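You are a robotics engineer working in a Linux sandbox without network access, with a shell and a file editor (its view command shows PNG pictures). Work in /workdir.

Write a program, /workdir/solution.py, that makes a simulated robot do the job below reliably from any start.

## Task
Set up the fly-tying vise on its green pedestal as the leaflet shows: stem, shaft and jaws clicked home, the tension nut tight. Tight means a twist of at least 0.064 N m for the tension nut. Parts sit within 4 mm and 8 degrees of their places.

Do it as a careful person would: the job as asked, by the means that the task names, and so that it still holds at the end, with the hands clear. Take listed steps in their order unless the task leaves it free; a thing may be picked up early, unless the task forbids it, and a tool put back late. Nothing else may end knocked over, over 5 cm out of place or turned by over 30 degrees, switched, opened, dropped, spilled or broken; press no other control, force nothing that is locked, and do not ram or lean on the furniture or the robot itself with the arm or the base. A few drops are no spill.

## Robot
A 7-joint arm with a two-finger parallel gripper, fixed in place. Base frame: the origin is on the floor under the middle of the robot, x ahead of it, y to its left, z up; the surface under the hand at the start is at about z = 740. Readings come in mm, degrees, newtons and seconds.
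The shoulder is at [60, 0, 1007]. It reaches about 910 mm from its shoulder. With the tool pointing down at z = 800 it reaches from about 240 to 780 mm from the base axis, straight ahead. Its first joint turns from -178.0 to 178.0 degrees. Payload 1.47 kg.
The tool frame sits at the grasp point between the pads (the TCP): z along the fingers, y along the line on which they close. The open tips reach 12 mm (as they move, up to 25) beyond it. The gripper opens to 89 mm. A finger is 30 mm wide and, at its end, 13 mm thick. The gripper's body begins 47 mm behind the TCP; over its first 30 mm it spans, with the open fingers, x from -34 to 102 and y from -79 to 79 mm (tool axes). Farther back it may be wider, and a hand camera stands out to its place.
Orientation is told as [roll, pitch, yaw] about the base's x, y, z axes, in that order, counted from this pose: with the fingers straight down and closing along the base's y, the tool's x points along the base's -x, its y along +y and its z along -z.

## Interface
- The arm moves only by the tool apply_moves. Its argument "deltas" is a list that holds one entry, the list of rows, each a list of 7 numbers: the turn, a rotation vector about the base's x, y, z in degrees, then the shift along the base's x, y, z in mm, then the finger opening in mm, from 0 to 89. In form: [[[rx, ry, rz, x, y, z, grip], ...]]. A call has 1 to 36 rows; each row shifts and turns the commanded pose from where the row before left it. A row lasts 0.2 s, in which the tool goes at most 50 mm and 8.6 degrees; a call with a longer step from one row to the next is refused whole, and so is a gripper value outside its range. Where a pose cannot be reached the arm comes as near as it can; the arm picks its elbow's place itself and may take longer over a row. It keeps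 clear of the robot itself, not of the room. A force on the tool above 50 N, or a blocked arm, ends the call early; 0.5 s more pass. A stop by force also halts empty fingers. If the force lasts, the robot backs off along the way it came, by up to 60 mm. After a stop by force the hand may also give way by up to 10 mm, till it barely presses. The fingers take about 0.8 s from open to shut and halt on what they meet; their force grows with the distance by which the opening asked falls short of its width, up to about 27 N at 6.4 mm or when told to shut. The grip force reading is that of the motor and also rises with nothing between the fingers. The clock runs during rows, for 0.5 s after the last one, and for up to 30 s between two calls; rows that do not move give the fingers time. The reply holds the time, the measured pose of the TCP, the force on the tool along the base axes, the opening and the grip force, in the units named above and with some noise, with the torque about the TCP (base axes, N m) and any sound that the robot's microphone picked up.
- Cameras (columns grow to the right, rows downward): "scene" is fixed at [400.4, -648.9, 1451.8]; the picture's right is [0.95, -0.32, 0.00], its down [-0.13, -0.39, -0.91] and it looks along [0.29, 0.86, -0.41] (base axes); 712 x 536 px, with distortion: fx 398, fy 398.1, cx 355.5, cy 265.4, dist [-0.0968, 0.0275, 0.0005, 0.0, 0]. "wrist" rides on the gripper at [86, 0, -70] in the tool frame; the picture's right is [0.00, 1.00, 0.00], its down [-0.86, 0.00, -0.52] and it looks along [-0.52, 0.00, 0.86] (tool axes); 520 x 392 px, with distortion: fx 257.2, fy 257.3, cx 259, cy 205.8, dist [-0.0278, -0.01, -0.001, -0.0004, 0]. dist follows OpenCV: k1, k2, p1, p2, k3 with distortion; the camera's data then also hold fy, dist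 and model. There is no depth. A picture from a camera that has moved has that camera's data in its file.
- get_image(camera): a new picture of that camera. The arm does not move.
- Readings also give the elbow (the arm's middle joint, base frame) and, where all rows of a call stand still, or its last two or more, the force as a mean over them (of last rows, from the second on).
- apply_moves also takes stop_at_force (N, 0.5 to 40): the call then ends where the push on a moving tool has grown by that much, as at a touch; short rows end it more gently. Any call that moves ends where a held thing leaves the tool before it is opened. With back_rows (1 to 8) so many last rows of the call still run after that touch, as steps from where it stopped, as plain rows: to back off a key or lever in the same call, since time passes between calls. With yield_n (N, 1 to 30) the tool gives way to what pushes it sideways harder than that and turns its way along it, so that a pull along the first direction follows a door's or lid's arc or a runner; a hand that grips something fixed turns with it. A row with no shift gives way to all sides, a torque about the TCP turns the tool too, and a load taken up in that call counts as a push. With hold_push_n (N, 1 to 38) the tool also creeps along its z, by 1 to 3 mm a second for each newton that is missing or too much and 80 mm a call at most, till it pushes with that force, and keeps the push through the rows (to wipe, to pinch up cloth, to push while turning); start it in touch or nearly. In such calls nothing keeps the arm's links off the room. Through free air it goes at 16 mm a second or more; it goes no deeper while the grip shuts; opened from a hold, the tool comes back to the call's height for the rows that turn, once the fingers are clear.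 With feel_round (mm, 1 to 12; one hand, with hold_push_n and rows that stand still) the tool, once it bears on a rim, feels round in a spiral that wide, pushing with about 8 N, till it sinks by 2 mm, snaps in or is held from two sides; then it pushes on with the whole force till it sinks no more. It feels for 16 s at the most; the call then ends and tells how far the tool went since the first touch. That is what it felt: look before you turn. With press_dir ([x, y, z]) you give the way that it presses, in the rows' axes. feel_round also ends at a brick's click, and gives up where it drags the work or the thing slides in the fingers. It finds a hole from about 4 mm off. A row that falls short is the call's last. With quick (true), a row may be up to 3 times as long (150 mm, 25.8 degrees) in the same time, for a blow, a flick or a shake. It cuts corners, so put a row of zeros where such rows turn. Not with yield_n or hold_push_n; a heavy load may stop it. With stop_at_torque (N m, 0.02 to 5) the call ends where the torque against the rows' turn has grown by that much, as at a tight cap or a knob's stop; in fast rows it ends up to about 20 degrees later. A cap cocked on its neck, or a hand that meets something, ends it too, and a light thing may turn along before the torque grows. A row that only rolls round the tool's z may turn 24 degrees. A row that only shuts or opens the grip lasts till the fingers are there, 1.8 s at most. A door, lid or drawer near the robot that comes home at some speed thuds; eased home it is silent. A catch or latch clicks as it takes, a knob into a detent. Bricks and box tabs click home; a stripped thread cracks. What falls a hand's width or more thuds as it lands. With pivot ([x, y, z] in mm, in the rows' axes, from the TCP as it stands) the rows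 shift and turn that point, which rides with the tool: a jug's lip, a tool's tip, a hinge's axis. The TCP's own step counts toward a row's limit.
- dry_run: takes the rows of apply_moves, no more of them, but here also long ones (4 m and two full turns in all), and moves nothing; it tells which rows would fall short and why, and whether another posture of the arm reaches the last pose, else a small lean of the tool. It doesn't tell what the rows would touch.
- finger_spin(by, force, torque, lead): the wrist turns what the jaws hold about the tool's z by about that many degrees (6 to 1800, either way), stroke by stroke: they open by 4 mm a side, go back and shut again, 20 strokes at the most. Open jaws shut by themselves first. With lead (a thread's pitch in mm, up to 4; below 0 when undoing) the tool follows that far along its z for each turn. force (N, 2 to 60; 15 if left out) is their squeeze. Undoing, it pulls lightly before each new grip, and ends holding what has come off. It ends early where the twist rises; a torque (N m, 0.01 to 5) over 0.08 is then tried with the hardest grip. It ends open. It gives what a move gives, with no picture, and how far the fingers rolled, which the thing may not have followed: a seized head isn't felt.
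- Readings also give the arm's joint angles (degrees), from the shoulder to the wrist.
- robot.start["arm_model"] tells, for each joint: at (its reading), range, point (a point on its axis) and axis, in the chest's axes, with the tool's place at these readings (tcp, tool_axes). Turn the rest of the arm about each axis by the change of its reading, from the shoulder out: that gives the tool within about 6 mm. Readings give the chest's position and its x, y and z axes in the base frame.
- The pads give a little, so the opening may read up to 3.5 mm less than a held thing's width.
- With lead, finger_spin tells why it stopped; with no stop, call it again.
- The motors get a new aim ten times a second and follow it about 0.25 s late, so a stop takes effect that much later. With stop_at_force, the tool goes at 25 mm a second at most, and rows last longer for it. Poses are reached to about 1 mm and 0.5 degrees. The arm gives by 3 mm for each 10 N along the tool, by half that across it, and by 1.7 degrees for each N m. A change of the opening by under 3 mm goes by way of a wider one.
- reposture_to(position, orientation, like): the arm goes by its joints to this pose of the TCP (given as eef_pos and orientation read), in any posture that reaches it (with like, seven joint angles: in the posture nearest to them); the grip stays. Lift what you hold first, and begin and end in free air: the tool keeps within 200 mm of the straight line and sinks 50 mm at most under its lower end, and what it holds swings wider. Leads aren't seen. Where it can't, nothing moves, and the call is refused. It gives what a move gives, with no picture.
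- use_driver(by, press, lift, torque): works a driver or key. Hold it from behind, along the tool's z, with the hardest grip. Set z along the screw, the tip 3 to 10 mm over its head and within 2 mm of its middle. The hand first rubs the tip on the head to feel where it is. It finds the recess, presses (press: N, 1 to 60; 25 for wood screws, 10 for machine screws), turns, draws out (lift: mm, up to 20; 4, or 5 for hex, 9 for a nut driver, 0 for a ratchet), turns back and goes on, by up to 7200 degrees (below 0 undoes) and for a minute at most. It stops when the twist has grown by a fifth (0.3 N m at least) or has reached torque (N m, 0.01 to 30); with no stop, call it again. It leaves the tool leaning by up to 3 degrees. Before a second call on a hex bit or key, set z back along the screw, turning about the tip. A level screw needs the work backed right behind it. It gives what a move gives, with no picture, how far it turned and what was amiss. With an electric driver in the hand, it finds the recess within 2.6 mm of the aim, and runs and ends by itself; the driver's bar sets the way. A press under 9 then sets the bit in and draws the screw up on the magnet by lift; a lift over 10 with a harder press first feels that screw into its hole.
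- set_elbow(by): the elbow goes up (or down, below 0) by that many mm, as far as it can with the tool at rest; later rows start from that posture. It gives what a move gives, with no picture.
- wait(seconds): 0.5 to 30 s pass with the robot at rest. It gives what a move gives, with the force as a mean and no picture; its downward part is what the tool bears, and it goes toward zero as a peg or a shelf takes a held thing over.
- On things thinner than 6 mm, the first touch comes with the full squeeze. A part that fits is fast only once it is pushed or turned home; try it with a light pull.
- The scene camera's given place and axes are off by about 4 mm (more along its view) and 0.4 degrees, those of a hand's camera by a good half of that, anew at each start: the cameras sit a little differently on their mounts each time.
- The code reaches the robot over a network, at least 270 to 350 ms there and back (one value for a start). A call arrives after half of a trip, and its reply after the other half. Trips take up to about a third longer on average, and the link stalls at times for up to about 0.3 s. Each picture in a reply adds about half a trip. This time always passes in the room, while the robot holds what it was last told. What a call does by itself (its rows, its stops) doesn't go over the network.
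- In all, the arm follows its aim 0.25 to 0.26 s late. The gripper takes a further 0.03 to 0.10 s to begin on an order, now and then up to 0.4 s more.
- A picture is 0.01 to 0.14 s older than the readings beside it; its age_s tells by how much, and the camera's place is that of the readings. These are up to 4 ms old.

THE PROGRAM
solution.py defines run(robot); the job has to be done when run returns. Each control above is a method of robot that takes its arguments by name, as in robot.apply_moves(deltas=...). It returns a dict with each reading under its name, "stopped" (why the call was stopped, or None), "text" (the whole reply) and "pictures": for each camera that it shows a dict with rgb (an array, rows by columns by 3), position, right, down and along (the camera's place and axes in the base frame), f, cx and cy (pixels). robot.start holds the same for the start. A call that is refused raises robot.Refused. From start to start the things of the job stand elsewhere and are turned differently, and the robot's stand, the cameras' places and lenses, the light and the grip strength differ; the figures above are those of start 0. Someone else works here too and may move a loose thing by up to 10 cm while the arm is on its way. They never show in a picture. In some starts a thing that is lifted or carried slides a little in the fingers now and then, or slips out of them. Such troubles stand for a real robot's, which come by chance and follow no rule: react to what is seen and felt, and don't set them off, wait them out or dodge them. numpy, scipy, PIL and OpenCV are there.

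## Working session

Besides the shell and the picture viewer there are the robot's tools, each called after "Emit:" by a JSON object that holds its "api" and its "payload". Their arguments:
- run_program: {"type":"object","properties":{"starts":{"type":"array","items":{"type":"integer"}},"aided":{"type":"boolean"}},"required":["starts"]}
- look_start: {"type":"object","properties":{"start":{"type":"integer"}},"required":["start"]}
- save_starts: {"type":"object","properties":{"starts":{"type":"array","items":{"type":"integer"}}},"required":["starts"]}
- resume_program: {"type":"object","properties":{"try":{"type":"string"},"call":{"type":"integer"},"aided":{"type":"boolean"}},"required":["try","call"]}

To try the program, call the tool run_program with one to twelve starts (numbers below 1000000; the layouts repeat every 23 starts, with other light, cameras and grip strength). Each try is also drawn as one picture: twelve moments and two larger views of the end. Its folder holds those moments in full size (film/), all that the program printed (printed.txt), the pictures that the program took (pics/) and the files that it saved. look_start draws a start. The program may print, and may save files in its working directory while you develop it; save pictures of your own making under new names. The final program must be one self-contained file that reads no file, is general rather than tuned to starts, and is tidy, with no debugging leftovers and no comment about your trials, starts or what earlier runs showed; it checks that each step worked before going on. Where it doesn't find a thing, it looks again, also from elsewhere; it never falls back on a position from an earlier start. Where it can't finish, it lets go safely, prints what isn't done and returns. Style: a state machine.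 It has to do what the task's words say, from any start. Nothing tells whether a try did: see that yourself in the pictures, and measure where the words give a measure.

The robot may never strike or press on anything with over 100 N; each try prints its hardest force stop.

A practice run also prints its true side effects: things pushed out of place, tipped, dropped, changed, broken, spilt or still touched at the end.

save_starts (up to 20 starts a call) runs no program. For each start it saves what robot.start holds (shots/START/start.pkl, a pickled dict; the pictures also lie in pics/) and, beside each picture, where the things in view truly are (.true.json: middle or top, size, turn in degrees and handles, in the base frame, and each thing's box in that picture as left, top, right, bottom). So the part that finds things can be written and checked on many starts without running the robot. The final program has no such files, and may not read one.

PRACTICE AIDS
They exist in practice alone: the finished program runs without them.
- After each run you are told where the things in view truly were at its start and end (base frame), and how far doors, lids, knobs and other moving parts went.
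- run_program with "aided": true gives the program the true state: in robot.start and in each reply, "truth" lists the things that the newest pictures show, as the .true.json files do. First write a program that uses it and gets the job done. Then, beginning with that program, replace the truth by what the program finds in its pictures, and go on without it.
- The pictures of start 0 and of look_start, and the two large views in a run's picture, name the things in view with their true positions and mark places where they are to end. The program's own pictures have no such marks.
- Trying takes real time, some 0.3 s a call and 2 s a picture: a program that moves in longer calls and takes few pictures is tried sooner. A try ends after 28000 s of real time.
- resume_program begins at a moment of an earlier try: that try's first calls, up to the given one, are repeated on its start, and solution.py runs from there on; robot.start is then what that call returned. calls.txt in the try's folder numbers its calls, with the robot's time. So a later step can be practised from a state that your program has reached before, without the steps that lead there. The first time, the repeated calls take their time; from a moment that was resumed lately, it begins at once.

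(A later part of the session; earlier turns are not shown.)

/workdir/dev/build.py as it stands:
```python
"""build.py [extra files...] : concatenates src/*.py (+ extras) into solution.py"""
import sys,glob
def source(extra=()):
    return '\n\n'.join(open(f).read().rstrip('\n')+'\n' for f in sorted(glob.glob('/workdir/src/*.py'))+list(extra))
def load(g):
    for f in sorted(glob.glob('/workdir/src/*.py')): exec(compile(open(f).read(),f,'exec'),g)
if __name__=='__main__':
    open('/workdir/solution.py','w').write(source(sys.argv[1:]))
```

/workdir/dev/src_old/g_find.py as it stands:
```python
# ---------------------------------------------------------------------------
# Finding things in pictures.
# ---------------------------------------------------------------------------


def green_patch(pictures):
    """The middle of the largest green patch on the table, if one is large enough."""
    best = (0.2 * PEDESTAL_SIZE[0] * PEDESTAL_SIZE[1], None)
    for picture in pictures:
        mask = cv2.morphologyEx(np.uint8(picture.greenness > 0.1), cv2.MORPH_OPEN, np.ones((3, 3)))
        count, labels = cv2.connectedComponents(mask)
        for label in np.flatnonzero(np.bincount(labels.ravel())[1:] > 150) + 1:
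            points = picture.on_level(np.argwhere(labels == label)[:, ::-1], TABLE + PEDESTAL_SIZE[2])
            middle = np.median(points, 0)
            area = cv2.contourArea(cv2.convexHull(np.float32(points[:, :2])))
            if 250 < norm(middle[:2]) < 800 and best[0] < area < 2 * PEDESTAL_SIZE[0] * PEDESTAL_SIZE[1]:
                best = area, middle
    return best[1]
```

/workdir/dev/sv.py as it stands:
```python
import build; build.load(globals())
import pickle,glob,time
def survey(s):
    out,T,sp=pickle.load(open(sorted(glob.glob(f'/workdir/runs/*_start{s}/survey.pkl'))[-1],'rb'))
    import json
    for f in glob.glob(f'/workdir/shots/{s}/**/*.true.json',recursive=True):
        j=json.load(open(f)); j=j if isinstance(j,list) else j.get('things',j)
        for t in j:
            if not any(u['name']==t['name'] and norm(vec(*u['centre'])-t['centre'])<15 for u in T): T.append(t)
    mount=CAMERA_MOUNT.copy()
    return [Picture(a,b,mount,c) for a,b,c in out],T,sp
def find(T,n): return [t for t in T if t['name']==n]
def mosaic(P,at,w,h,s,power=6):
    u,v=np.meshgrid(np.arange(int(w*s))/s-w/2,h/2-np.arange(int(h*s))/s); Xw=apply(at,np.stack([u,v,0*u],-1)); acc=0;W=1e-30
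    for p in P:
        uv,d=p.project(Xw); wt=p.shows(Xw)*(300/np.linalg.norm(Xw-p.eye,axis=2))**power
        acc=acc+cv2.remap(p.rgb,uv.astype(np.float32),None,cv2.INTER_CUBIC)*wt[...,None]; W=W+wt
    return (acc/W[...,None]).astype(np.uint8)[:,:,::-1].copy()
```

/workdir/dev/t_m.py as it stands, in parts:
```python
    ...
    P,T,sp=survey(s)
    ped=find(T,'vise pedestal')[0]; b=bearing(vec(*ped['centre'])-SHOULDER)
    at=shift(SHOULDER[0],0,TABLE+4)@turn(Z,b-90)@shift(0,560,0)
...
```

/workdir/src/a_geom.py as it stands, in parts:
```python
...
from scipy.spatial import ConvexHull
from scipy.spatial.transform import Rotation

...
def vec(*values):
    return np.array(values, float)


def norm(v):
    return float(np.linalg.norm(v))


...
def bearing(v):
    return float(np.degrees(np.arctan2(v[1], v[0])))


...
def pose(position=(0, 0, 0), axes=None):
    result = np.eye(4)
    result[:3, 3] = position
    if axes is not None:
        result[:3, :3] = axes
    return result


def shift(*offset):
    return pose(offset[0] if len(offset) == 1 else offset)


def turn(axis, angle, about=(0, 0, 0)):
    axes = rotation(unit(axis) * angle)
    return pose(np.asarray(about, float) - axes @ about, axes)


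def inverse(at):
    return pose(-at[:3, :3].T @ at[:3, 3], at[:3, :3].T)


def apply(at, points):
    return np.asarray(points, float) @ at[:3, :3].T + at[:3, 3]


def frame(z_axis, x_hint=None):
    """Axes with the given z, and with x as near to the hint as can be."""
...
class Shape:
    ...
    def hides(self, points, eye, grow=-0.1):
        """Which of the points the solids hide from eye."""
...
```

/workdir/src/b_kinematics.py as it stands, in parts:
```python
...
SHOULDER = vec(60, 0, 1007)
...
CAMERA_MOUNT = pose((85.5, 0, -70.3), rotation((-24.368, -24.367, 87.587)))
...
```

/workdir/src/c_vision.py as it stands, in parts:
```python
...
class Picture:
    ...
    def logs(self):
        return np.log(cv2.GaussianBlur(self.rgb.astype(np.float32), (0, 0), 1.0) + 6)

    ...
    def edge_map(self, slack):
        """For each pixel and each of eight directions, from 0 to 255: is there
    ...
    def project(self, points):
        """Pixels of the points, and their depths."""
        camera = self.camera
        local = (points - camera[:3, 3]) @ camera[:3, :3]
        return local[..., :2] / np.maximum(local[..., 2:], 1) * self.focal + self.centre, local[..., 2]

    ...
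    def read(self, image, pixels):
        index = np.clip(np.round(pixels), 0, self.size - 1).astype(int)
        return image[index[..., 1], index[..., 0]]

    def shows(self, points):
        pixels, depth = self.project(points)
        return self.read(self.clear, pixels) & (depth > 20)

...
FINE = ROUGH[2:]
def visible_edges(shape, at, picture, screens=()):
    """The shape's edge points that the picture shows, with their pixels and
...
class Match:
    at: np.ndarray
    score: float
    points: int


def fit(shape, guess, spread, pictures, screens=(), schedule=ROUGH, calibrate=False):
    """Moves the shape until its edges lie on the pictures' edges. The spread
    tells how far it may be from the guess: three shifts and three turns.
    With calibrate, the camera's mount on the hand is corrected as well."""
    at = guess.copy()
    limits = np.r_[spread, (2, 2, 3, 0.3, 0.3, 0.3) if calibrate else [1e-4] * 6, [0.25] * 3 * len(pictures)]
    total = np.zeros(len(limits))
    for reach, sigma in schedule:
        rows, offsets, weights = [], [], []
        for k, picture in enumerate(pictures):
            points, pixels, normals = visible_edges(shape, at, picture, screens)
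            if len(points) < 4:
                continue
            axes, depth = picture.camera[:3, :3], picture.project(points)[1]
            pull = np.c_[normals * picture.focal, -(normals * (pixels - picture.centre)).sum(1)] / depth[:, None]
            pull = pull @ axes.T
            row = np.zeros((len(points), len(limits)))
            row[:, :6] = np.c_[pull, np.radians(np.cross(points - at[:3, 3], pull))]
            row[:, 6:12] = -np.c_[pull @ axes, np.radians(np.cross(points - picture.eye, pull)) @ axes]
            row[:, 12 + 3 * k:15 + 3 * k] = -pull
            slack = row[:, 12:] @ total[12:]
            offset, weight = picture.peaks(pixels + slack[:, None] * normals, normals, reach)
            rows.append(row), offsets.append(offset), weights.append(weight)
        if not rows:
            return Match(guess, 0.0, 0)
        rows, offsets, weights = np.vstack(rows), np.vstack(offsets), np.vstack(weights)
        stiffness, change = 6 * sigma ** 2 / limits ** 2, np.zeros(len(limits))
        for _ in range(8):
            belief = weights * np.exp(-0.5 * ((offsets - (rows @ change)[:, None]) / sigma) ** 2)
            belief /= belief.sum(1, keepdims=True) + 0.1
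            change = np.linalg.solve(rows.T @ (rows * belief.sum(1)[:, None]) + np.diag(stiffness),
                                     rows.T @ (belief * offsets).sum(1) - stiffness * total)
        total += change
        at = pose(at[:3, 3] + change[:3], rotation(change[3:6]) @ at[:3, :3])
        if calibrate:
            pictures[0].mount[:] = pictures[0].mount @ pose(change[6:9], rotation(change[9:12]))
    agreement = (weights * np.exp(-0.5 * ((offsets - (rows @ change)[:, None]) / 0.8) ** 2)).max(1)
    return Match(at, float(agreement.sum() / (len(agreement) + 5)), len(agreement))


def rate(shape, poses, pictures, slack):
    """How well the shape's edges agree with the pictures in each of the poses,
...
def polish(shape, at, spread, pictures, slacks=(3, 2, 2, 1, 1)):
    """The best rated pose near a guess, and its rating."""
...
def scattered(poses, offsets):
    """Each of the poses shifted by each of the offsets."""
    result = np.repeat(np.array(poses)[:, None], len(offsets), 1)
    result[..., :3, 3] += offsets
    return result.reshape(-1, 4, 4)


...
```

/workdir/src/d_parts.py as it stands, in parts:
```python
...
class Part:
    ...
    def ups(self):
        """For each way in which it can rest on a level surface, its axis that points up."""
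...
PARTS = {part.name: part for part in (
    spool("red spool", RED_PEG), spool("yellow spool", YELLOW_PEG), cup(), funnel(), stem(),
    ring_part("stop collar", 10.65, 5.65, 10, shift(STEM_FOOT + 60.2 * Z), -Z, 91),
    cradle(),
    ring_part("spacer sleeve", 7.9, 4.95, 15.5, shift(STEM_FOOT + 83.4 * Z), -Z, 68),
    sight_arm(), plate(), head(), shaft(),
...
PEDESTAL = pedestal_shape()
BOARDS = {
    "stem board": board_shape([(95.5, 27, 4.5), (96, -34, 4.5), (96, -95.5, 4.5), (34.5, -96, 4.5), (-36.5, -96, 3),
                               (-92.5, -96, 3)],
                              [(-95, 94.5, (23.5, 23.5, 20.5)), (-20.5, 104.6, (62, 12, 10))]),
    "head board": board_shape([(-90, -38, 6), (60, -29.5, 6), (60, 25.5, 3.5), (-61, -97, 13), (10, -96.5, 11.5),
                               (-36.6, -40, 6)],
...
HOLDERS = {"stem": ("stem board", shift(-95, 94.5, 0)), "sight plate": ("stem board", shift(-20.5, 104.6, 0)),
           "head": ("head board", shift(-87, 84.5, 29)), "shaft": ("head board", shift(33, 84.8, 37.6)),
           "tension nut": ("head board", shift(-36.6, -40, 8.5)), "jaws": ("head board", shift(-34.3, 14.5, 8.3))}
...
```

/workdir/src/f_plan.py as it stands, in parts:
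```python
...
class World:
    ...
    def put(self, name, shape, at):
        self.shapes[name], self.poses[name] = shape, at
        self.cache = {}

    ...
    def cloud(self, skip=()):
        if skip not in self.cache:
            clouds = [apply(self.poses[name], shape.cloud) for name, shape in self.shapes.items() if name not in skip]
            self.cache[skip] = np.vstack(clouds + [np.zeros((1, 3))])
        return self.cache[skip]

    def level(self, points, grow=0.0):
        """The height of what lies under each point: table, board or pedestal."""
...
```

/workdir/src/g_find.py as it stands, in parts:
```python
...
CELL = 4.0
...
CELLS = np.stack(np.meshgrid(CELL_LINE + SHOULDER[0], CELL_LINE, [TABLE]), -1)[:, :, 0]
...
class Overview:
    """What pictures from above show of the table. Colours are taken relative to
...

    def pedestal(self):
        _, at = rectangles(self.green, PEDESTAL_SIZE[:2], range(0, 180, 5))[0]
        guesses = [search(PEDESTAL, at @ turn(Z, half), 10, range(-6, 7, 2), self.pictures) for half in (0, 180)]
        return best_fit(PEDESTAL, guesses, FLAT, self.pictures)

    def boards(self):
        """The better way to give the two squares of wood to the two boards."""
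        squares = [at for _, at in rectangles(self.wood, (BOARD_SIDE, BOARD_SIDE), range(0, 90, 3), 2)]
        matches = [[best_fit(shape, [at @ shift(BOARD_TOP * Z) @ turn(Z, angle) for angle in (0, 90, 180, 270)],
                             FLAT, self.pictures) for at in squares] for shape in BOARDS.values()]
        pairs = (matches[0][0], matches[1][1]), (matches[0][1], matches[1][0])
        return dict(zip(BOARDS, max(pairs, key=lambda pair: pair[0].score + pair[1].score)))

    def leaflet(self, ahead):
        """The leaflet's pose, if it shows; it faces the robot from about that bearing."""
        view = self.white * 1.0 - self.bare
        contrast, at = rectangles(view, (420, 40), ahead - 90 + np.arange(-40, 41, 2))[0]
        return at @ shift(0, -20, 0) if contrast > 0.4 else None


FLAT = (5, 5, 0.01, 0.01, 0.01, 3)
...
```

View /workdir/dev/v.png

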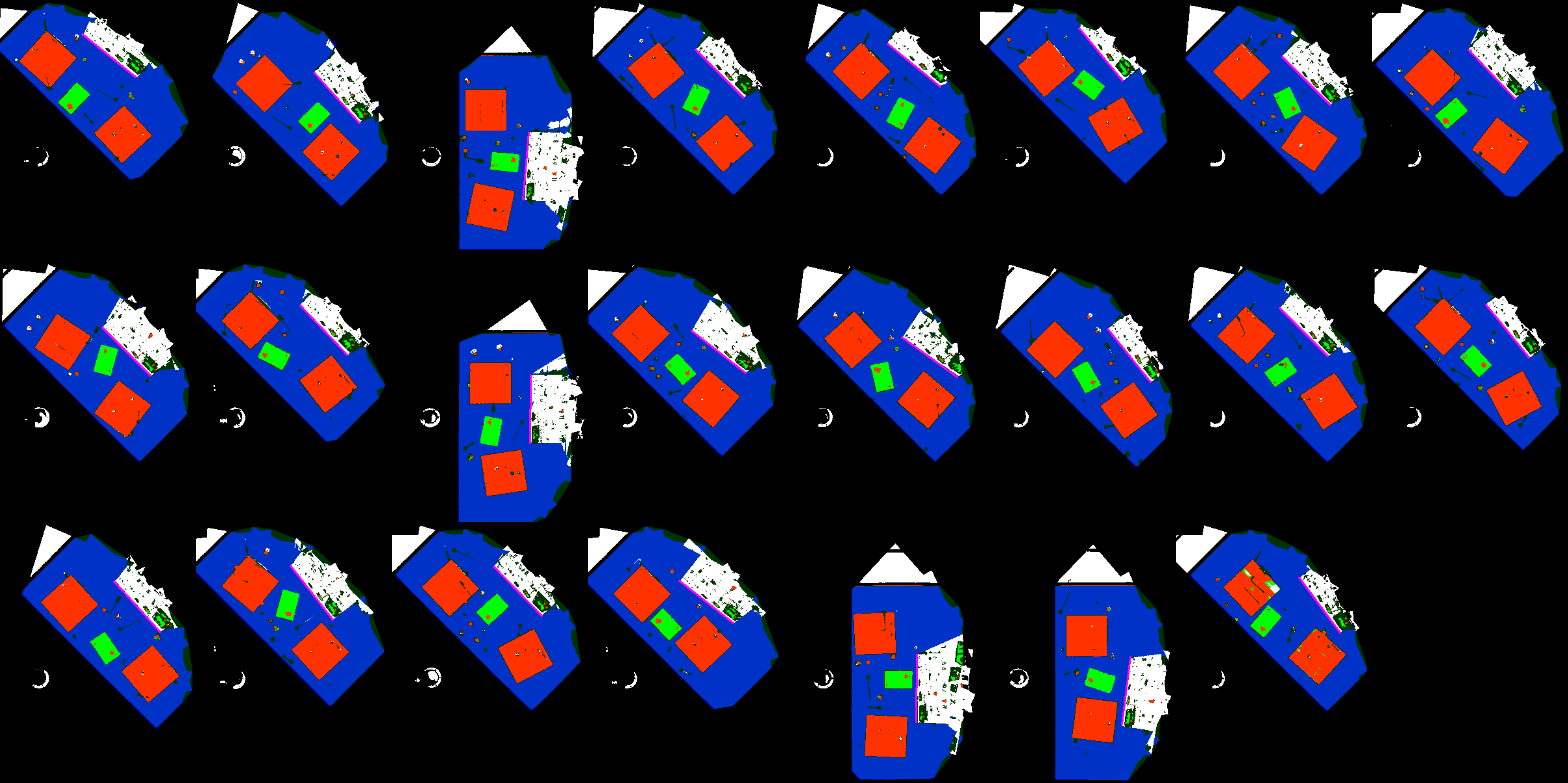

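```bash
cd /workdir && cat >> src/g_find.py <<'E'


def busy_spots(pictures, world, cells):
    """Those of the cells where the pictures show edges that run more than one way."""
    spots = np.c_[cells[:, :2], world.level(cells)]
    total, count = np.zeros(len(spots)), np.full(len(spots), 1e-3)
    for picture in pictures:
        distances = np.linalg.norm(spots - picture.eye, axis=1)
        shown = picture.shows(spots + 6 * Z) & (distances < 480)
        if shown.any():
            edges = picture.edge_map(int(np.clip(9 * picture.focal[0] / np.median(distances[shown]), 4, 16)))
            edges = picture.read(edges, picture.project(spots[shown] + 6 * Z)[0])
            total[shown] += np.minimum(edges[:, :4], edges[:, 4:]).mean(1) / 255
            count[shown] += 1
    return spots[total / count > 0.2]


def resting_poses(part, ups):
    """Poses of the part on the level z = 0, with its first solid over the origin."""
    poses, shape = [], part.shape
    for up in ups:
        at = pose(axes=frame(up).T)
        at = shift(-apply(at, shape.bounds[0].mean(0)) * (1, 1, 0) - apply(at, shape.cloud)[:, 2].min() * Z) @ at
        reach = np.linalg.norm(apply(at, shape.cloud)[:, :2], axis=1).max()
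        count = 1 if part.spins > 4 and abs(up[2]) > 0.99 else int(np.clip(reach, 16, 90))
        poses += [turn(Z, 360 * k / count) @ at for k in range(count)]
    return poses


def candidates(part, ups, spots, pictures, most=6):
    """The best matches of the part, resting at any of the spots."""
    shape, large = part.shape, part.shape.radius > 30
    rests = resting_poses(part, ups)
    if len(rests) > 30:
        spots = spots[(np.round(spots[:, :2] / CELL) % 2 == 0).all(1)]
    poses = scattered(rests, spots)
    ratings = rate(shape, poses, pictures, 4 if len(rests) > 30 else 2)
    middles, polished = poses[:, :3, :3] @ shape.middle + poses[:, :3, 3], []
    while len(polished) < 2 * most and len(poses) and ratings.max() > 0.15:
        k = ratings.argmax()
        polished.append(polish(shape, poses[k], (3, 3, 3, 7, 7, 4) if large else (2, 2, 3, 9, 9, 9), pictures))
        ratings[np.linalg.norm(middles - middles[k], axis=1) < 14] = 0
    polished.sort(key=lambda pair: -pair[1])
    return [fit(shape, at, (3, 3, 3, 6, 6, 6), nearest(pictures, apply(at, shape.middle)), schedule=FINE)
            for at, _ in polished[:most]]


def nearest(pictures, point, most=5):
    return sorted((picture for picture in pictures if picture.shows(point[None])[0]),
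                  key=lambda picture: norm(picture.eye - point))[:most]
E
cd dev && cat > truth.py <<'E'
TN={'red spool':'thread spool','yellow spool':'thread spool','stacker cup':'stacker cup','stacker funnel':'stacker funnel','stem':'vise stem','stop collar':'stop collar','bobbin cradle':'bobbin cradle','spacer sleeve':'spacer sleeve','sight arm':'sight plate arm','sight plate':'sight plate','head':'vise head','shaft':'rotary shaft','washer':'friction washer','crank':'crank handle','tension nut':'tension nut','jaws':'vise jaw'}
E
cat > t_a.py <<'E'
from sv import *
from truth import TN
import sys
np.set_printoptions(suppress=True,precision=1,linewidth=200)
for s in map(int,sys.argv[1:]):
    t0=time.time();P,T,sp=survey(s); O=Overview(P); w=World(); w.put('pedestal',PEDESTAL,O.pedestal().at)
    for n,m in O.boards().items(): w.put(n,BOARDS[n],m.at)
    for k in range(2):
        for n in list(w.poses): m=fit(w.shapes[n],w.poses[n],FLAT,P,schedule=FINE,calibrate=True); w.put(n,w.shapes[n],m.at)
    t=find(T,'vise pedestal')[0]; print(s,w.poses['pedestal'][:2,3]-t['centre'][:2],m.score,(inverse(CAMERA_MOUNT)@P[0].mount)[:3,3],time.time()-t0)
    cells=CELLS[O.top&O.seen&~cv2.dilate(np.uint8(cv2.morphologyEx(np.uint8(O.white),cv2.MORPH_CLOSE,np.ones((25,25)))),np.ones((1,1))).astype(bool)]; cells=CELLS[O.top&O.seen]
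    L=O.leaflet(bearing(w.poses['pedestal'][:3,3]-SHOULDER)); l=apply(inverse(L),cells); cells=cells[(l[:,1]<-5)|(np.abs(l[:,0])>215+l[:,1]*.8)]
    S=busy_spots(P,w,cells); print(len(cells),len(S),time.time()-t0)
    for n,p in PARTS.items():
        if n in HOLDERS or n=='yellow spool': continue
        t0=time.time(); M=sorted(candidates(p,[Z],S,P),key=lambda m:-m.score); out=[]
        for m in M[:4]:
            c=apply(m.at,p.shape.middle); t=min(T,key=lambda t:norm(c-t['centre'])); d=norm(c-t['centre']); out.append('%.2f %s%s'%(m.score,'*' if t['name']==TN[n] and d<8 else t['name'].split()[-1] if d<15 else '-','%.0f'%d if t['name']==TN[n] else ''))
        print('  ',n,out,'%.1fs'%(time.time()-t0))
E
export OMP_NUM_THREADS=1 OPENBLAS_NUM_THREADS=1; (python t_a.py 0 5 > /tmp/a &  python t_a.py 7 14 > /tmp/b; wait); cat /tmp/a /tmp/b
```

```text
0 [0.  0.2] 0.46744350030255594 [4.5 2.2 2.6] 5.1115562915802
36091 3429 6.01313853263855
   red spool ['0.63 *3', '0.62 *3', '0.55 nut', '0.38 -'] 1.1s
   stacker cup ['0.59 *4', '0.44 funnel', '0.43 -', '0.43 -'] 0.3s
   stacker funnel ['0.60 funnel10', '0.44 spool', '0.43 -', '0.42 spool'] 0.3s
   stop collar ['0.71 *3', '0.61 -', '0.59 -', '0.53 -'] 0.3s
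   bobbin cradle ['0.58 *4', '0.39 -', '0.37 -', '0.36 -'] 1.6s
   spacer sleeve ['0.52 -', '0.47 -', '0.46 -', '0.45 *2'] 0.3s
   sight arm ['0.60 *3', '0.60 *3', '0.59 *3', '0.33 -'] 1.5s
   washer ['0.60 collar', '0.58 -', '0.57 *5', '0.52 -'] 0.3s
   crank ['0.65 *3', '0.39 -', '0.37 -', '0.37 -'] 1.1s
5 [-0.6 -2.1] 0.412094095363181 [-0.7  1.7 -0.2] 5.674109220504761
34045 3048 6.707585334777832
   red spool ['0.63 *2', '0.57 *2', '0.47 nut', '0.45 -'] 1.3s
   stacker cup ['0.45 -', '0.39 -', '0.39 *4', '0.38 funnel'] 0.3s
   stacker funnel ['0.45 *4', '0.43 spool', '0.39 spool', '0.34 nut'] 0.3s
   stop collar ['0.59 *2', '0.51 -', '0.48 spool', '0.45 -'] 0.4s
   bobbin cradle ['0.60 *3', '0.35 -', '0.34 -', '0.31 -'] 1.7s
   spacer sleeve ['0.54 -', '0.50 *3', '0.45 -', '0.42 -'] 0.2s
   sight arm ['0.59 *3', '0.58 *3', '0.29 -', '0.27 -'] 1.5s
   washer ['0.65 *3', '0.65 -', '0.54 -', '0.53 -'] 0.4s
   crank ['0.62 *3', '0.42 -', '0.35 -', '0.35 -'] 1.5s
7 [0.6 0.6] 0.5148015772340181 [-2.   0.1  2. ] 6.487813949584961
38082 3770 7.511525869369507
   red spool ['0.73 *1', '0.72 *2', '0.58 nut', '0.49 funnel'] 1.3s
   stacker cup ['0.64 *1', '0.49 funnel', '0.48 -', '0.43 -'] 0.4s
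   stacker funnel ['0.63 *2', '0.47 spool', '0.45 nut', '0.45 spool'] 0.4s
   stop collar ['0.78 *2', '0.62 -', '0.62 -', '0.58 -'] 0.4s
   bobbin cradle ['0.63 *1', '0.41 -', '0.38 -', '0.33 -'] 1.8s
   spacer sleeve ['0.63 *1', '0.52 -', '0.49 collar', '0.49 washer'] 0.3s
   sight arm ['0.66 *1', '0.66 *1', '0.66 *1', '0.36 -'] 1.9s
   washer ['0.76 *2', '0.65 collar', '0.59 -', '0.54 -'] 0.3s
   crank ['0.70 *1', '0.42 -', '0.37 -', '0.37 -'] 1.3s
14 [ 0.6 -1.7] 0.4292575403203437 [4.6 3.8 3.9] 4.472899913787842
35892 3418 5.582456827163696
   red spool ['0.66 *1', '0.62 *3', '0.51 funnel', '0.47 nut'] 1.3s
   stacker cup ['0.51 *2', '0.49 funnel', '0.47 spool', '0.43 -'] 0.3s
   stacker funnel ['0.57 *3', '0.45 spool', '0.43 collar', '0.41 spool'] 0.3s
   stop collar ['0.68 *2', '0.55 -', '0.53 spool', '0.49 -'] 0.4s
   bobbin cradle ['0.59 *5', '0.42 -', '0.36 -', '0.34 -'] 1.9s
   spacer sleeve ['0.52 *2', '0.49 -', '0.46 -', '0.43 -'] 0.4s
   sight arm ['0.58 *3', '0.58 *3', '0.26 -52', '0.26 -56'] 1.9s
   washer ['0.62 -', '0.58 -', '0.57 -', '0.52 collar'] 0.4s
   crank ['0.60 *2', '0.60 *2', '0.43 -', '0.34 -'] 1.2s
```

```bash
cd /workdir/dev && cat > t_a.py <<'E'
from sv import *
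from truth import TN
import sys
res=[]
for s in map(int,sys.argv[1:]):
    t0=time.time();P,T,sp=survey(s); O=Overview(P); w=World(); w.put('pedestal',PEDESTAL,O.pedestal().at)
    for n,m in O.boards().items(): w.put(n,BOARDS[n],m.at)
    for n in list(w.poses): m=fit(w.shapes[n],w.poses[n],FLAT,P,schedule=FINE,calibrate=True); w.put(n,w.shapes[n],m.at)
    cells=CELLS[O.top&O.seen]
    L=O.leaflet(bearing(w.poses['pedestal'][:3,3]-SHOULDER)); l=apply(inverse(L),cells); cells=cells[(l[:,1]<-5)|(np.abs(l[:,0])>215+l[:,1]*.8)]
    S=busy_spots(P,w,cells); out=[]
    for n,p in PARTS.items():
        if n=='yellow spool': continue
        if n in HOLDERS:
            at=w.poses[HOLDERS[n][0]]@HOLDERS[n][1]; M=[fit(p.shape,at,(2,2,2,2,2,2),nearest(P,apply(at,p.shape.middle)),schedule=FINE)]
        else: M=candidates(p,[Z],S,P)+(candidates(p,p.ups[1:],S,P) if p.spins>4 else [])
        for m in M:
            c=apply(m.at,p.shape.middle); t=min(T,key=lambda t:norm(c-t['centre'])); d=norm(c-t['centre'])
            out.append((n,m.at,m.score,t['name']==TN[n] and d<12 or n in HOLDERS,t['name'] if d<15 else '-',d))
    pickle.dump((w.poses,P[0].mount,O.cloth,out),open(f'/tmp/cand{s}.pkl','wb'))
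E
export OMP_NUM_THREADS=1 OPENBLAS_NUM_THREADS=1; time (python t_a.py $(seq 0 11) > /tmp/a &  python t_a.py $(seq 12 22) > /tmp/b; wait); cat /tmp/a /tmp/b
cat > t_b.py <<'E'
from sv import *
import collections
H=collections.defaultdict(list); SC=collections.defaultdict(list)
for s in range(23):
    P,T,sp=survey(s); poses,mount,cloth,out=pickle.load(open(f'/tmp/cand{s}.pkl','rb')); P[0].mount[:]=mount
    for n in PARTS:
        M=sorted([o for o in out if o[0]==n and o[3]],key=lambda o:-o[2]); F=[o[2] for o in out if o[0]==n and not o[3]]
        if n=='yellow spool': continue
        SC[n].append('%2d/%2d'%(100*M[0][2] if M else 0,100*max(F+[0])))
        for o in M[:1]:
            sh=PARTS[n].shape
            for p in nearest(P,apply(o[1],sh.middle),3):
                pts=sh.cloud[~sh.hides(sh.cloud,apply(inverse(o[1]),p.eye))]; pts=apply(o[1],pts); pts=pts[p.shows(pts)]
                H[n].append(p.read(p.logs,p.project(pts)[0])-cloth)
for n in SC: print('%-14s'%n,*SC[n])
E
python t_b.py
```

```text
red spool      63/53 80/60 72/52 69/54 67/54 63/44 64/54 72/58 89/51 66/54 75/59 74/53 72/60 73/51 66/51 69/51 71/57 67/53 70/53 70/55 67/54 71/53 71/52
stacker cup    58/48 65/52 66/49 52/46 46/49 40/47 59/53 63/50 50/50 63/47 69/51 52/44 59/51 61/48 47/46 52/43 60/48 63/48 65/51 60/49 58/50 62/55 62/46
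stacker funnel 58/45 69/63 63/49 52/51 35/63 45/43 56/49 63/51 60/67 54/52 64/51 53/63 63/48 66/50 55/59 48/48 65/53 57/53 66/45 62/49 59/46 56/50  0/51
stem           57/ 0 57/ 0 62/ 0 57/ 0 46/ 0 49/ 0 49/ 0 62/ 0 46/ 0 54/ 0 69/ 0 56/ 0 68/ 0 57/ 0 33/ 0 57/ 0 58/ 0 60/ 0 64/ 0 61/ 0 53/ 0 60/ 0 64/ 0
stop collar    68/58 82/69 77/63 72/63 63/50 58/54 72/55 77/61 71/55 73/65 73/69 67/59 78/64 75/60 60/54 69/64 81/64 61/65 80/64 81/68 67/60 80/63 81/61
bobbin cradle  59/38 66/51 63/37 60/37 55/32 59/34 61/46 63/41 59/34 61/33 61/42 61/35 59/39 60/44 57/40 63/31 60/37 65/38 65/47 70/43 66/36 62/40 58/42
spacer sleeve  67/55 73/60 62/57 53/56 50/49 49/60 57/50 63/53 62/57 61/58 69/57 63/51 67/64 64/62 55/52 61/57 62/53 73/57 68/55 69/53 65/56 75/53 67/61
sight arm      58/33 68/32 64/39 61/28 59/24 58/29 53/34 65/35 59/34 67/35 67/49 65/40 68/40 60/27 58/26 63/40 64/40 63/37 68/36 62/36 61/35 66/29 68/35
sight plate    50/ 0 63/ 0 63/ 0 59/ 0 45/ 0 53/ 0 59/ 0 57/ 0 55/ 0 60/ 0 62/ 0 53/ 0 57/ 0 60/ 0 57/ 0 51/ 0 61/ 0 60/ 0 71/ 0 56/ 0 61/ 0 60/ 0 57/ 0
head           65/ 0 76/ 0 74/ 0 58/ 0 54/ 0 52/ 0 62/ 0 74/ 0 67/ 0 67/ 0 78/ 0 61/ 0 72/ 0 76/ 0 62/ 0 64/ 0 73/ 0 73/ 0 71/ 0 71/ 0 62/ 0 68/ 0 73/ 0
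shaft          52/ 0 63/ 0 54/ 0 45/ 0 43/ 0 42/ 0 47/ 0 56/ 0 52/ 0 53/ 0 57/ 0 47/ 0 57/ 0 51/ 0 43/ 0 45/ 0 52/ 0 54/ 0 55/ 0 56/ 0 51/ 0 55/ 0 60/ 0
washer         56/62 82/63 77/68 62/70 62/64 65/64 52/62 75/65 56/64 58/67 79/60 47/70 60/62 59/59 48/58  0/64  0/60 56/62 58/60 69/66  0/66 58/73 64/70
crank          62/39 68/42 64/48 50/41 66/42 60/41 66/41 69/40 63/41 65/39 69/37 67/41 62/43 62/43 55/41 60/42 65/38 69/42 68/43 68/41 67/46 66/37 68/42
tension nut    59/ 0 73/ 0 66/ 0 59/ 0 56/ 0 53/ 0 65/ 0 72/ 0 59/ 0 68/ 0 74/ 0 61/ 0 70/ 0 62/ 0 54/ 0 56/ 0 69/ 0 68/ 0 65/ 0 69/ 0 63/ 0 69/ 0 67/ 0
jaws           56/ 0 62/ 0 59/ 0 52/ 0 48/ 0 48/ 0 54/ 0 60/ 0 48/ 0 57/ 0 61/ 0 55/ 0 57/ 0 52/ 0 50/ 0 53/ 0 54/ 0 56/ 0 56/ 0 59/ 0 56/ 0 59/ 0 58/ 0
real	3m26.288s
user	6m36.351s
sys	0m1.257s
```

```bash
cd /workdir/dev && cat > t_b.py <<'E'
from sv import *
from truth import TN
rows={}
for s in range(0,23):
    P,T,sp=survey(s); poses,mount,cloth,out=pickle.load(open(f'/tmp/cand{s}.pkl','rb')); P[0].mount[:]=mount
    for n in ('red spool','stacker cup','stacker funnel','stop collar','spacer sleeve','washer','tension nut'):
        c=vec(*find(T,TN[n])[-1]['centre']); Q=nearest(P,c,3)
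        for k in (0,-1):
            p=Q[k]; uv=p.project(c)[0]; f=np.linalg.norm(c-p.eye)/257*1.45
            im=cv2.warpAffine(p.rgb[:,:,::-1].copy(),np.array([[f,0,34-f*uv[0]],[0,f,34-f*uv[1]]]),(68,68),flags=cv2.INTER_CUBIC)
            rows.setdefault((n,k),[]).append(im)
cv2.imwrite('v.png',np.vstack([np.hstack(r) for r in rows.values()]))
E
python t_b.py
```

```text
(no output)
```

View /workdir/dev/v.png

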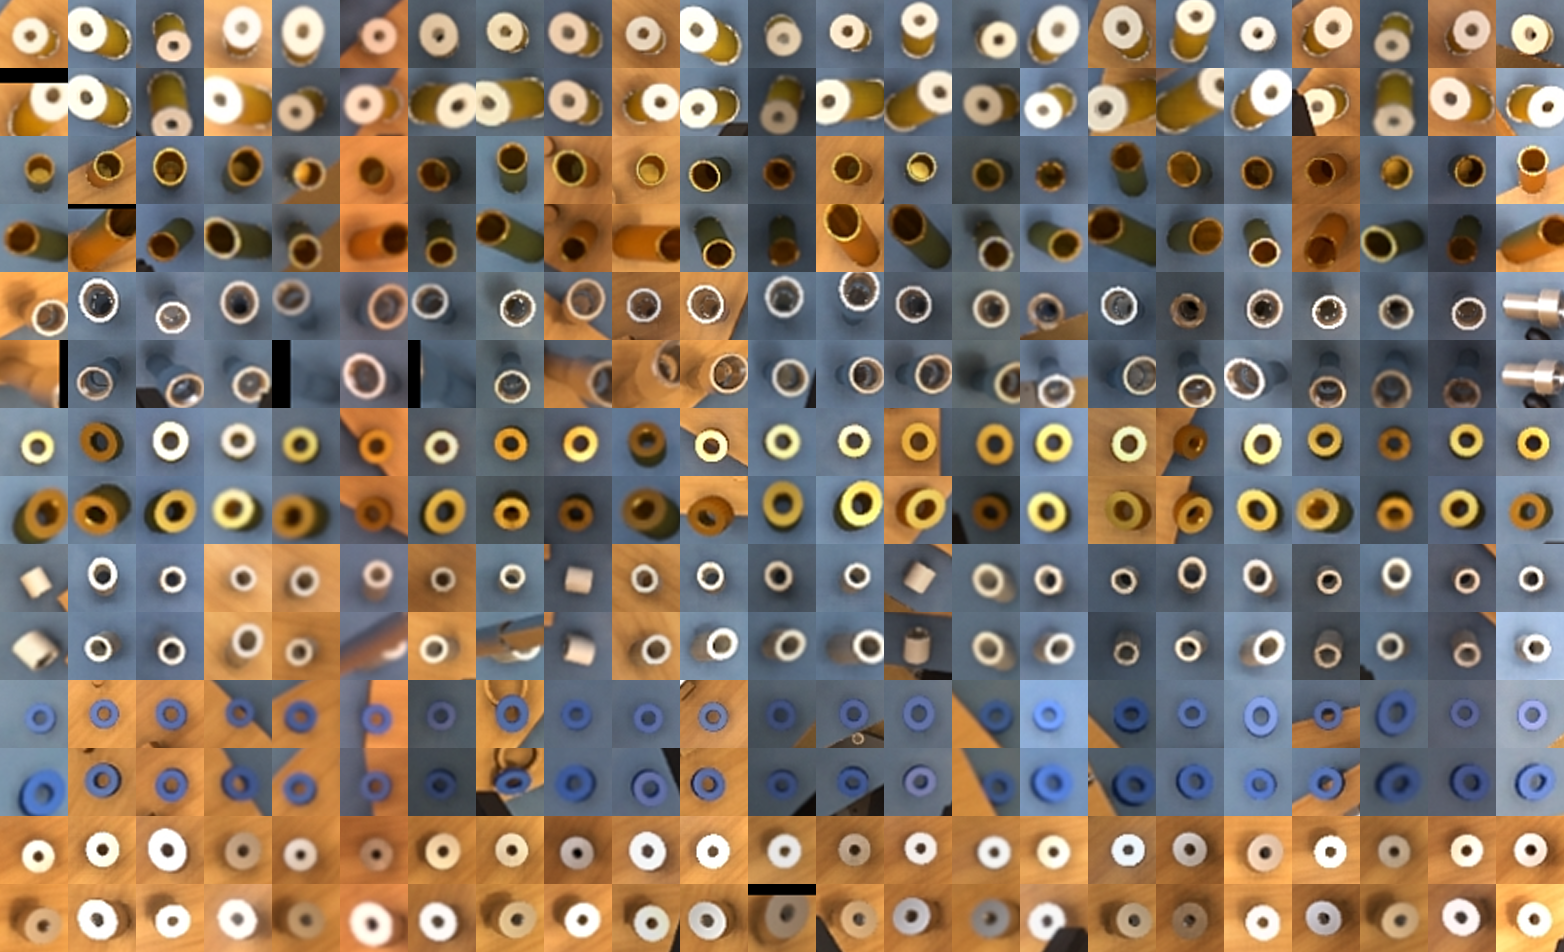

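```bash
cd /workdir && python - <<'E'
c=open('src/c_vision.py').read()
c=c.replace('''    at: np.ndarray
    score: float
    points: int
''','''    at: np.ndarray
    score: float
    evidence: list      # for each picture: edge points, normals, and how well each agrees

    def own_score(self, rivals):
        """The score without the edges that other things account for."""
        total, count = 0.0, 5
        for picture, points, normals, agreement in self.evidence:
            pixels, depth = picture.project(points)
            own = np.ones(len(points), bool)
            for shape, at in rivals:
                _, theirs, their_normals = visible_edges(shape, at, picture)
                close = cdist(pixels, theirs) < np.maximum(1.3 * picture.focal[0] / depth, 2.0)[:, None]
                own &= ~(close & (np.abs(normals @ their_normals.T) > 0.8)).any(1)
            total, count = total + agreement[own].sum(), count + len(points)
        return total / count
''')
c=c.replace('''        rows, offsets, weights = [], [], []
''','''        rows, offsets, weights, shown = [], [], [], []
''')
c=c.replace('''weights.append(weight)
''','''weights.append(weight), shown.append((picture, points, normals))
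''')
c=c.replace("return Match(guess, 0.0, 0)","return Match(guess, 0.0, [])")
c=c.replace('''    return Match(at, float(agreement.sum() / (len(agreement) + 5)), len(agreement))
''','''    shares = np.split(agreement, np.cumsum([len(points) for _, points, _ in shown]))
    return Match(at, agreement.sum() / (len(agreement) + 5), [(*each, share) for each, share in zip(shown, shares)])
''')
open('src/c_vision.py','w').write(c)
a=open('src/a_geom.py').read()
a=a.replace("from scipy.spatial.transform","from scipy.spatial.distance import cdist\nfrom scipy.spatial.transform")
open('src/a_geom.py','w').write(a)
E
cd dev && cat > t_b.py <<'E'
from sv import *
from truth import TN
np.set_printoptions(suppress=True,precision=2,linewidth=200)
COL={'red':lambda d:d[...,0]-d[...,1]>1.25,'yellow':lambda d:(d@GREEN>.12),'yel2':lambda d:(d@GREEN>.2),'brass':lambda d:(d@GREEN>.1)|(d@BLUE<-1.7),'blue':lambda d:d@BLUE>.22,'white':lambda d:(d@BRIGHT>.15)&(d@BLUE>-.9)&(d@BLUE<-.15),'black':lambda d:d@BRIGHT<-.9}
R={}
for s in range(0,23):
    P,T,sp=survey(s); poses,mount,cloth,out=pickle.load(open(f'/tmp/cand{s}.pkl','rb')); P[0].mount[:]=mount
    pts=[(n,vec(*find(T,TN[n])[-1]['centre'])) for n in ('yellow spool','stacker cup','stacker funnel','stop collar','spacer sleeve','washer','tension nut')]+[('red spool',vec(*find(T,'thread spool')[0]['centre']))]
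    pts+=[('ring',apply(poses['head board'],(10,-96.5,4))),('peg',apply(poses['head board'],(60,-29.5,4)))]
    for n,c in pts:
        sh=[]
        for p in nearest(P,c,5):
            u,v=p.project(c)[0].astype(int); r=int(14*257/norm(c-p.eye)); d=p.logs[max(v-r,0):v+r,max(u-r,0):u+r]-cloth
            sh.append([f(d).mean() for f in COL.values()])
        R.setdefault(n,[]).append(np.mean(sh,0))
print(list(COL))
for n,l in R.items(): print('%-15s'%n,np.min(l,0),np.median(l,0),np.max(l,0))
E
python t_b.py
```

```text
['red', 'yellow', 'yel2', 'brass', 'blue', 'white', 'black']
yellow spool    [0.   0.07 0.06 0.08 0.   0.31 0.  ] [0.   0.19 0.15 0.2  0.   0.52 0.  ] [0.   0.44 0.37 0.45 0.   0.67 0.  ]
stacker cup     [0.   0.32 0.08 0.37 0.   0.   0.04] [0.   0.41 0.22 0.54 0.   0.   0.18] [0.   0.53 0.35 0.68 0.   0.02 0.29]
stacker funnel  [0.   0.   0.   0.   0.   0.05 0.  ] [0.   0.   0.   0.   0.   0.14 0.01] [0.   0.   0.   0.   0.   0.33 0.03]
stop collar     [0.   0.12 0.02 0.19 0.   0.   0.  ] [0.   0.4  0.07 0.46 0.   0.11 0.05] [0.   0.63 0.27 0.67 0.   0.58 0.14]
spacer sleeve   [0.   0.   0.   0.   0.   0.18 0.  ] [0.  0.  0.  0.  0.  0.3 0. ] [0.   0.   0.   0.   0.   0.56 0.01]
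washer          [0. 0. 0. 0. 0. 0. 0.] [0.   0.   0.   0.   0.31 0.   0.  ] [0.   0.   0.   0.   0.7  0.08 0.02]
tension nut     [0.  0.  0.  0.  0.  0.3 0. ] [0.   0.   0.   0.   0.   0.49 0.  ] [0.   0.   0.   0.   0.   0.69 0.05]
red spool       [0.01 0.   0.   0.   0.   0.07 0.01] [0.11 0.   0.   0.07 0.   0.5  0.11] [0.57 0.   0.   0.29 0.   0.76 0.26]
ring            [0.   0.   0.   0.01 0.   0.   0.  ] [0.   0.   0.   0.04 0.   0.   0.04] [0.   0.   0.   0.1  0.   0.07 0.09]
peg             [0. 0. 0. 0. 0. 0. 0.] [0.   0.   0.   0.01 0.   0.   0.  ] [0.   0.   0.   0.05 0.   0.   0.01]
```

```bash
cd /workdir/dev && cat > t_b.py <<'E'
from sv import *
from truth import TN
np.set_printoptions(suppress=True,precision=2,linewidth=200)
for s in range(0,23):
    P,T,sp=survey(s); poses,mount,cloth,out=pickle.load(open(f'/tmp/cand{s}.pkl','rb')); P[0].mount[:]=mount
    o=[]
    for n,key in (('friction washer',lambda d:d@BLUE),('thread spool',lambda d:d[:,0]-d[:,1]),('sight plate arm',0),('vise head',0))[:2]:
        c=vec(*find(T,n)[0]['centre']); D=[]
        for p in nearest(P,c,5):
            u,v=p.project(c)[0].astype(int); r=int(14*257/norm(c-p.eye)); D.append((p.logs[max(v-r,0):v+r,max(u-r,0):u+r]-cloth).reshape(-1,3))
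        D=np.vstack(D); k=key(D); d=D[k>np.percentile(k,92)].mean(0); o.append(vec(d@GREEN,d@BLUE,d@BRIGHT,d[0]-d[1]))
    print(s,*o)
E
python t_b.py
```

```text
0 [ 0.01  0.63 -0.23 -0.26] [-0.71 -1.73 -0.84  1.4 ]
1 [-0.06  0.35 -0.12 -0.08] [-0.76 -1.87 -0.93  1.51]
2 [-0.1   0.17 -0.11  0.03] [-0.79 -1.72 -1.09  1.48]
3 [-0.06  0.41 -0.31 -0.1 ] [-0.66 -1.56 -0.84  1.28]
4 [-0.11  0.23 -0.15  0.02] [-0.73 -1.75 -1.    1.43]
5 [-0.06  0.46 -0.14 -0.12] [-0.63 -2.2  -0.98  1.51]
6 [-0.05  0.42 -0.21 -0.12] [-0.74 -1.73 -1.11  1.43]
7 [-0.07  0.37 -0.3  -0.08] [-0.7  -1.73 -0.94  1.4 ]
8 [-0.02  0.57 -0.2  -0.21] [-0.78 -1.74 -0.99  1.48]
9 [-0.04  0.47 -0.3  -0.15] [-0.82 -1.98 -0.85  1.61]
10 [-0.06  0.44 -0.19 -0.12] [-0.78 -1.77 -0.98  1.48]
11 [-0.05  0.4  -0.25 -0.11] [-0.68 -1.7  -0.98  1.36]
12 [-0.06  0.37 -0.38 -0.09] [-0.72 -1.82 -0.97  1.44]
13 [-0.04  0.42 -0.24 -0.13] [-0.72 -1.77 -1.01  1.43]
14 [-0.03  0.45 -0.22 -0.16] [-0.36 -1.   -0.39  0.76]
15 [-0.01  0.54 -0.22 -0.21] [-0.75 -1.66 -0.96  1.41]
16 [-0.01  0.51 -0.49 -0.2 ] [-0.67 -1.62 -1.02  1.32]
17 [-0.03  0.58 -0.25 -0.2 ] [-0.77 -1.73 -1.12  1.46]
18 [-0.06  0.48 -0.45 -0.13] [-0.7  -1.64 -1.08  1.36]
19 [-0.03  0.57 -0.24 -0.2 ] [-0.72 -1.7  -0.96  1.4 ]
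20 [-0.06  0.44 -0.48 -0.12] [-0.81 -2.01 -0.73  1.62]
21 [-0.03  0.5  -0.32 -0.17] [-0.71 -1.73 -0.94  1.4 ]
22 [-0.05  0.39 -0.31 -0.1 ] [-0.66 -1.69 -1.03  1.34]
```

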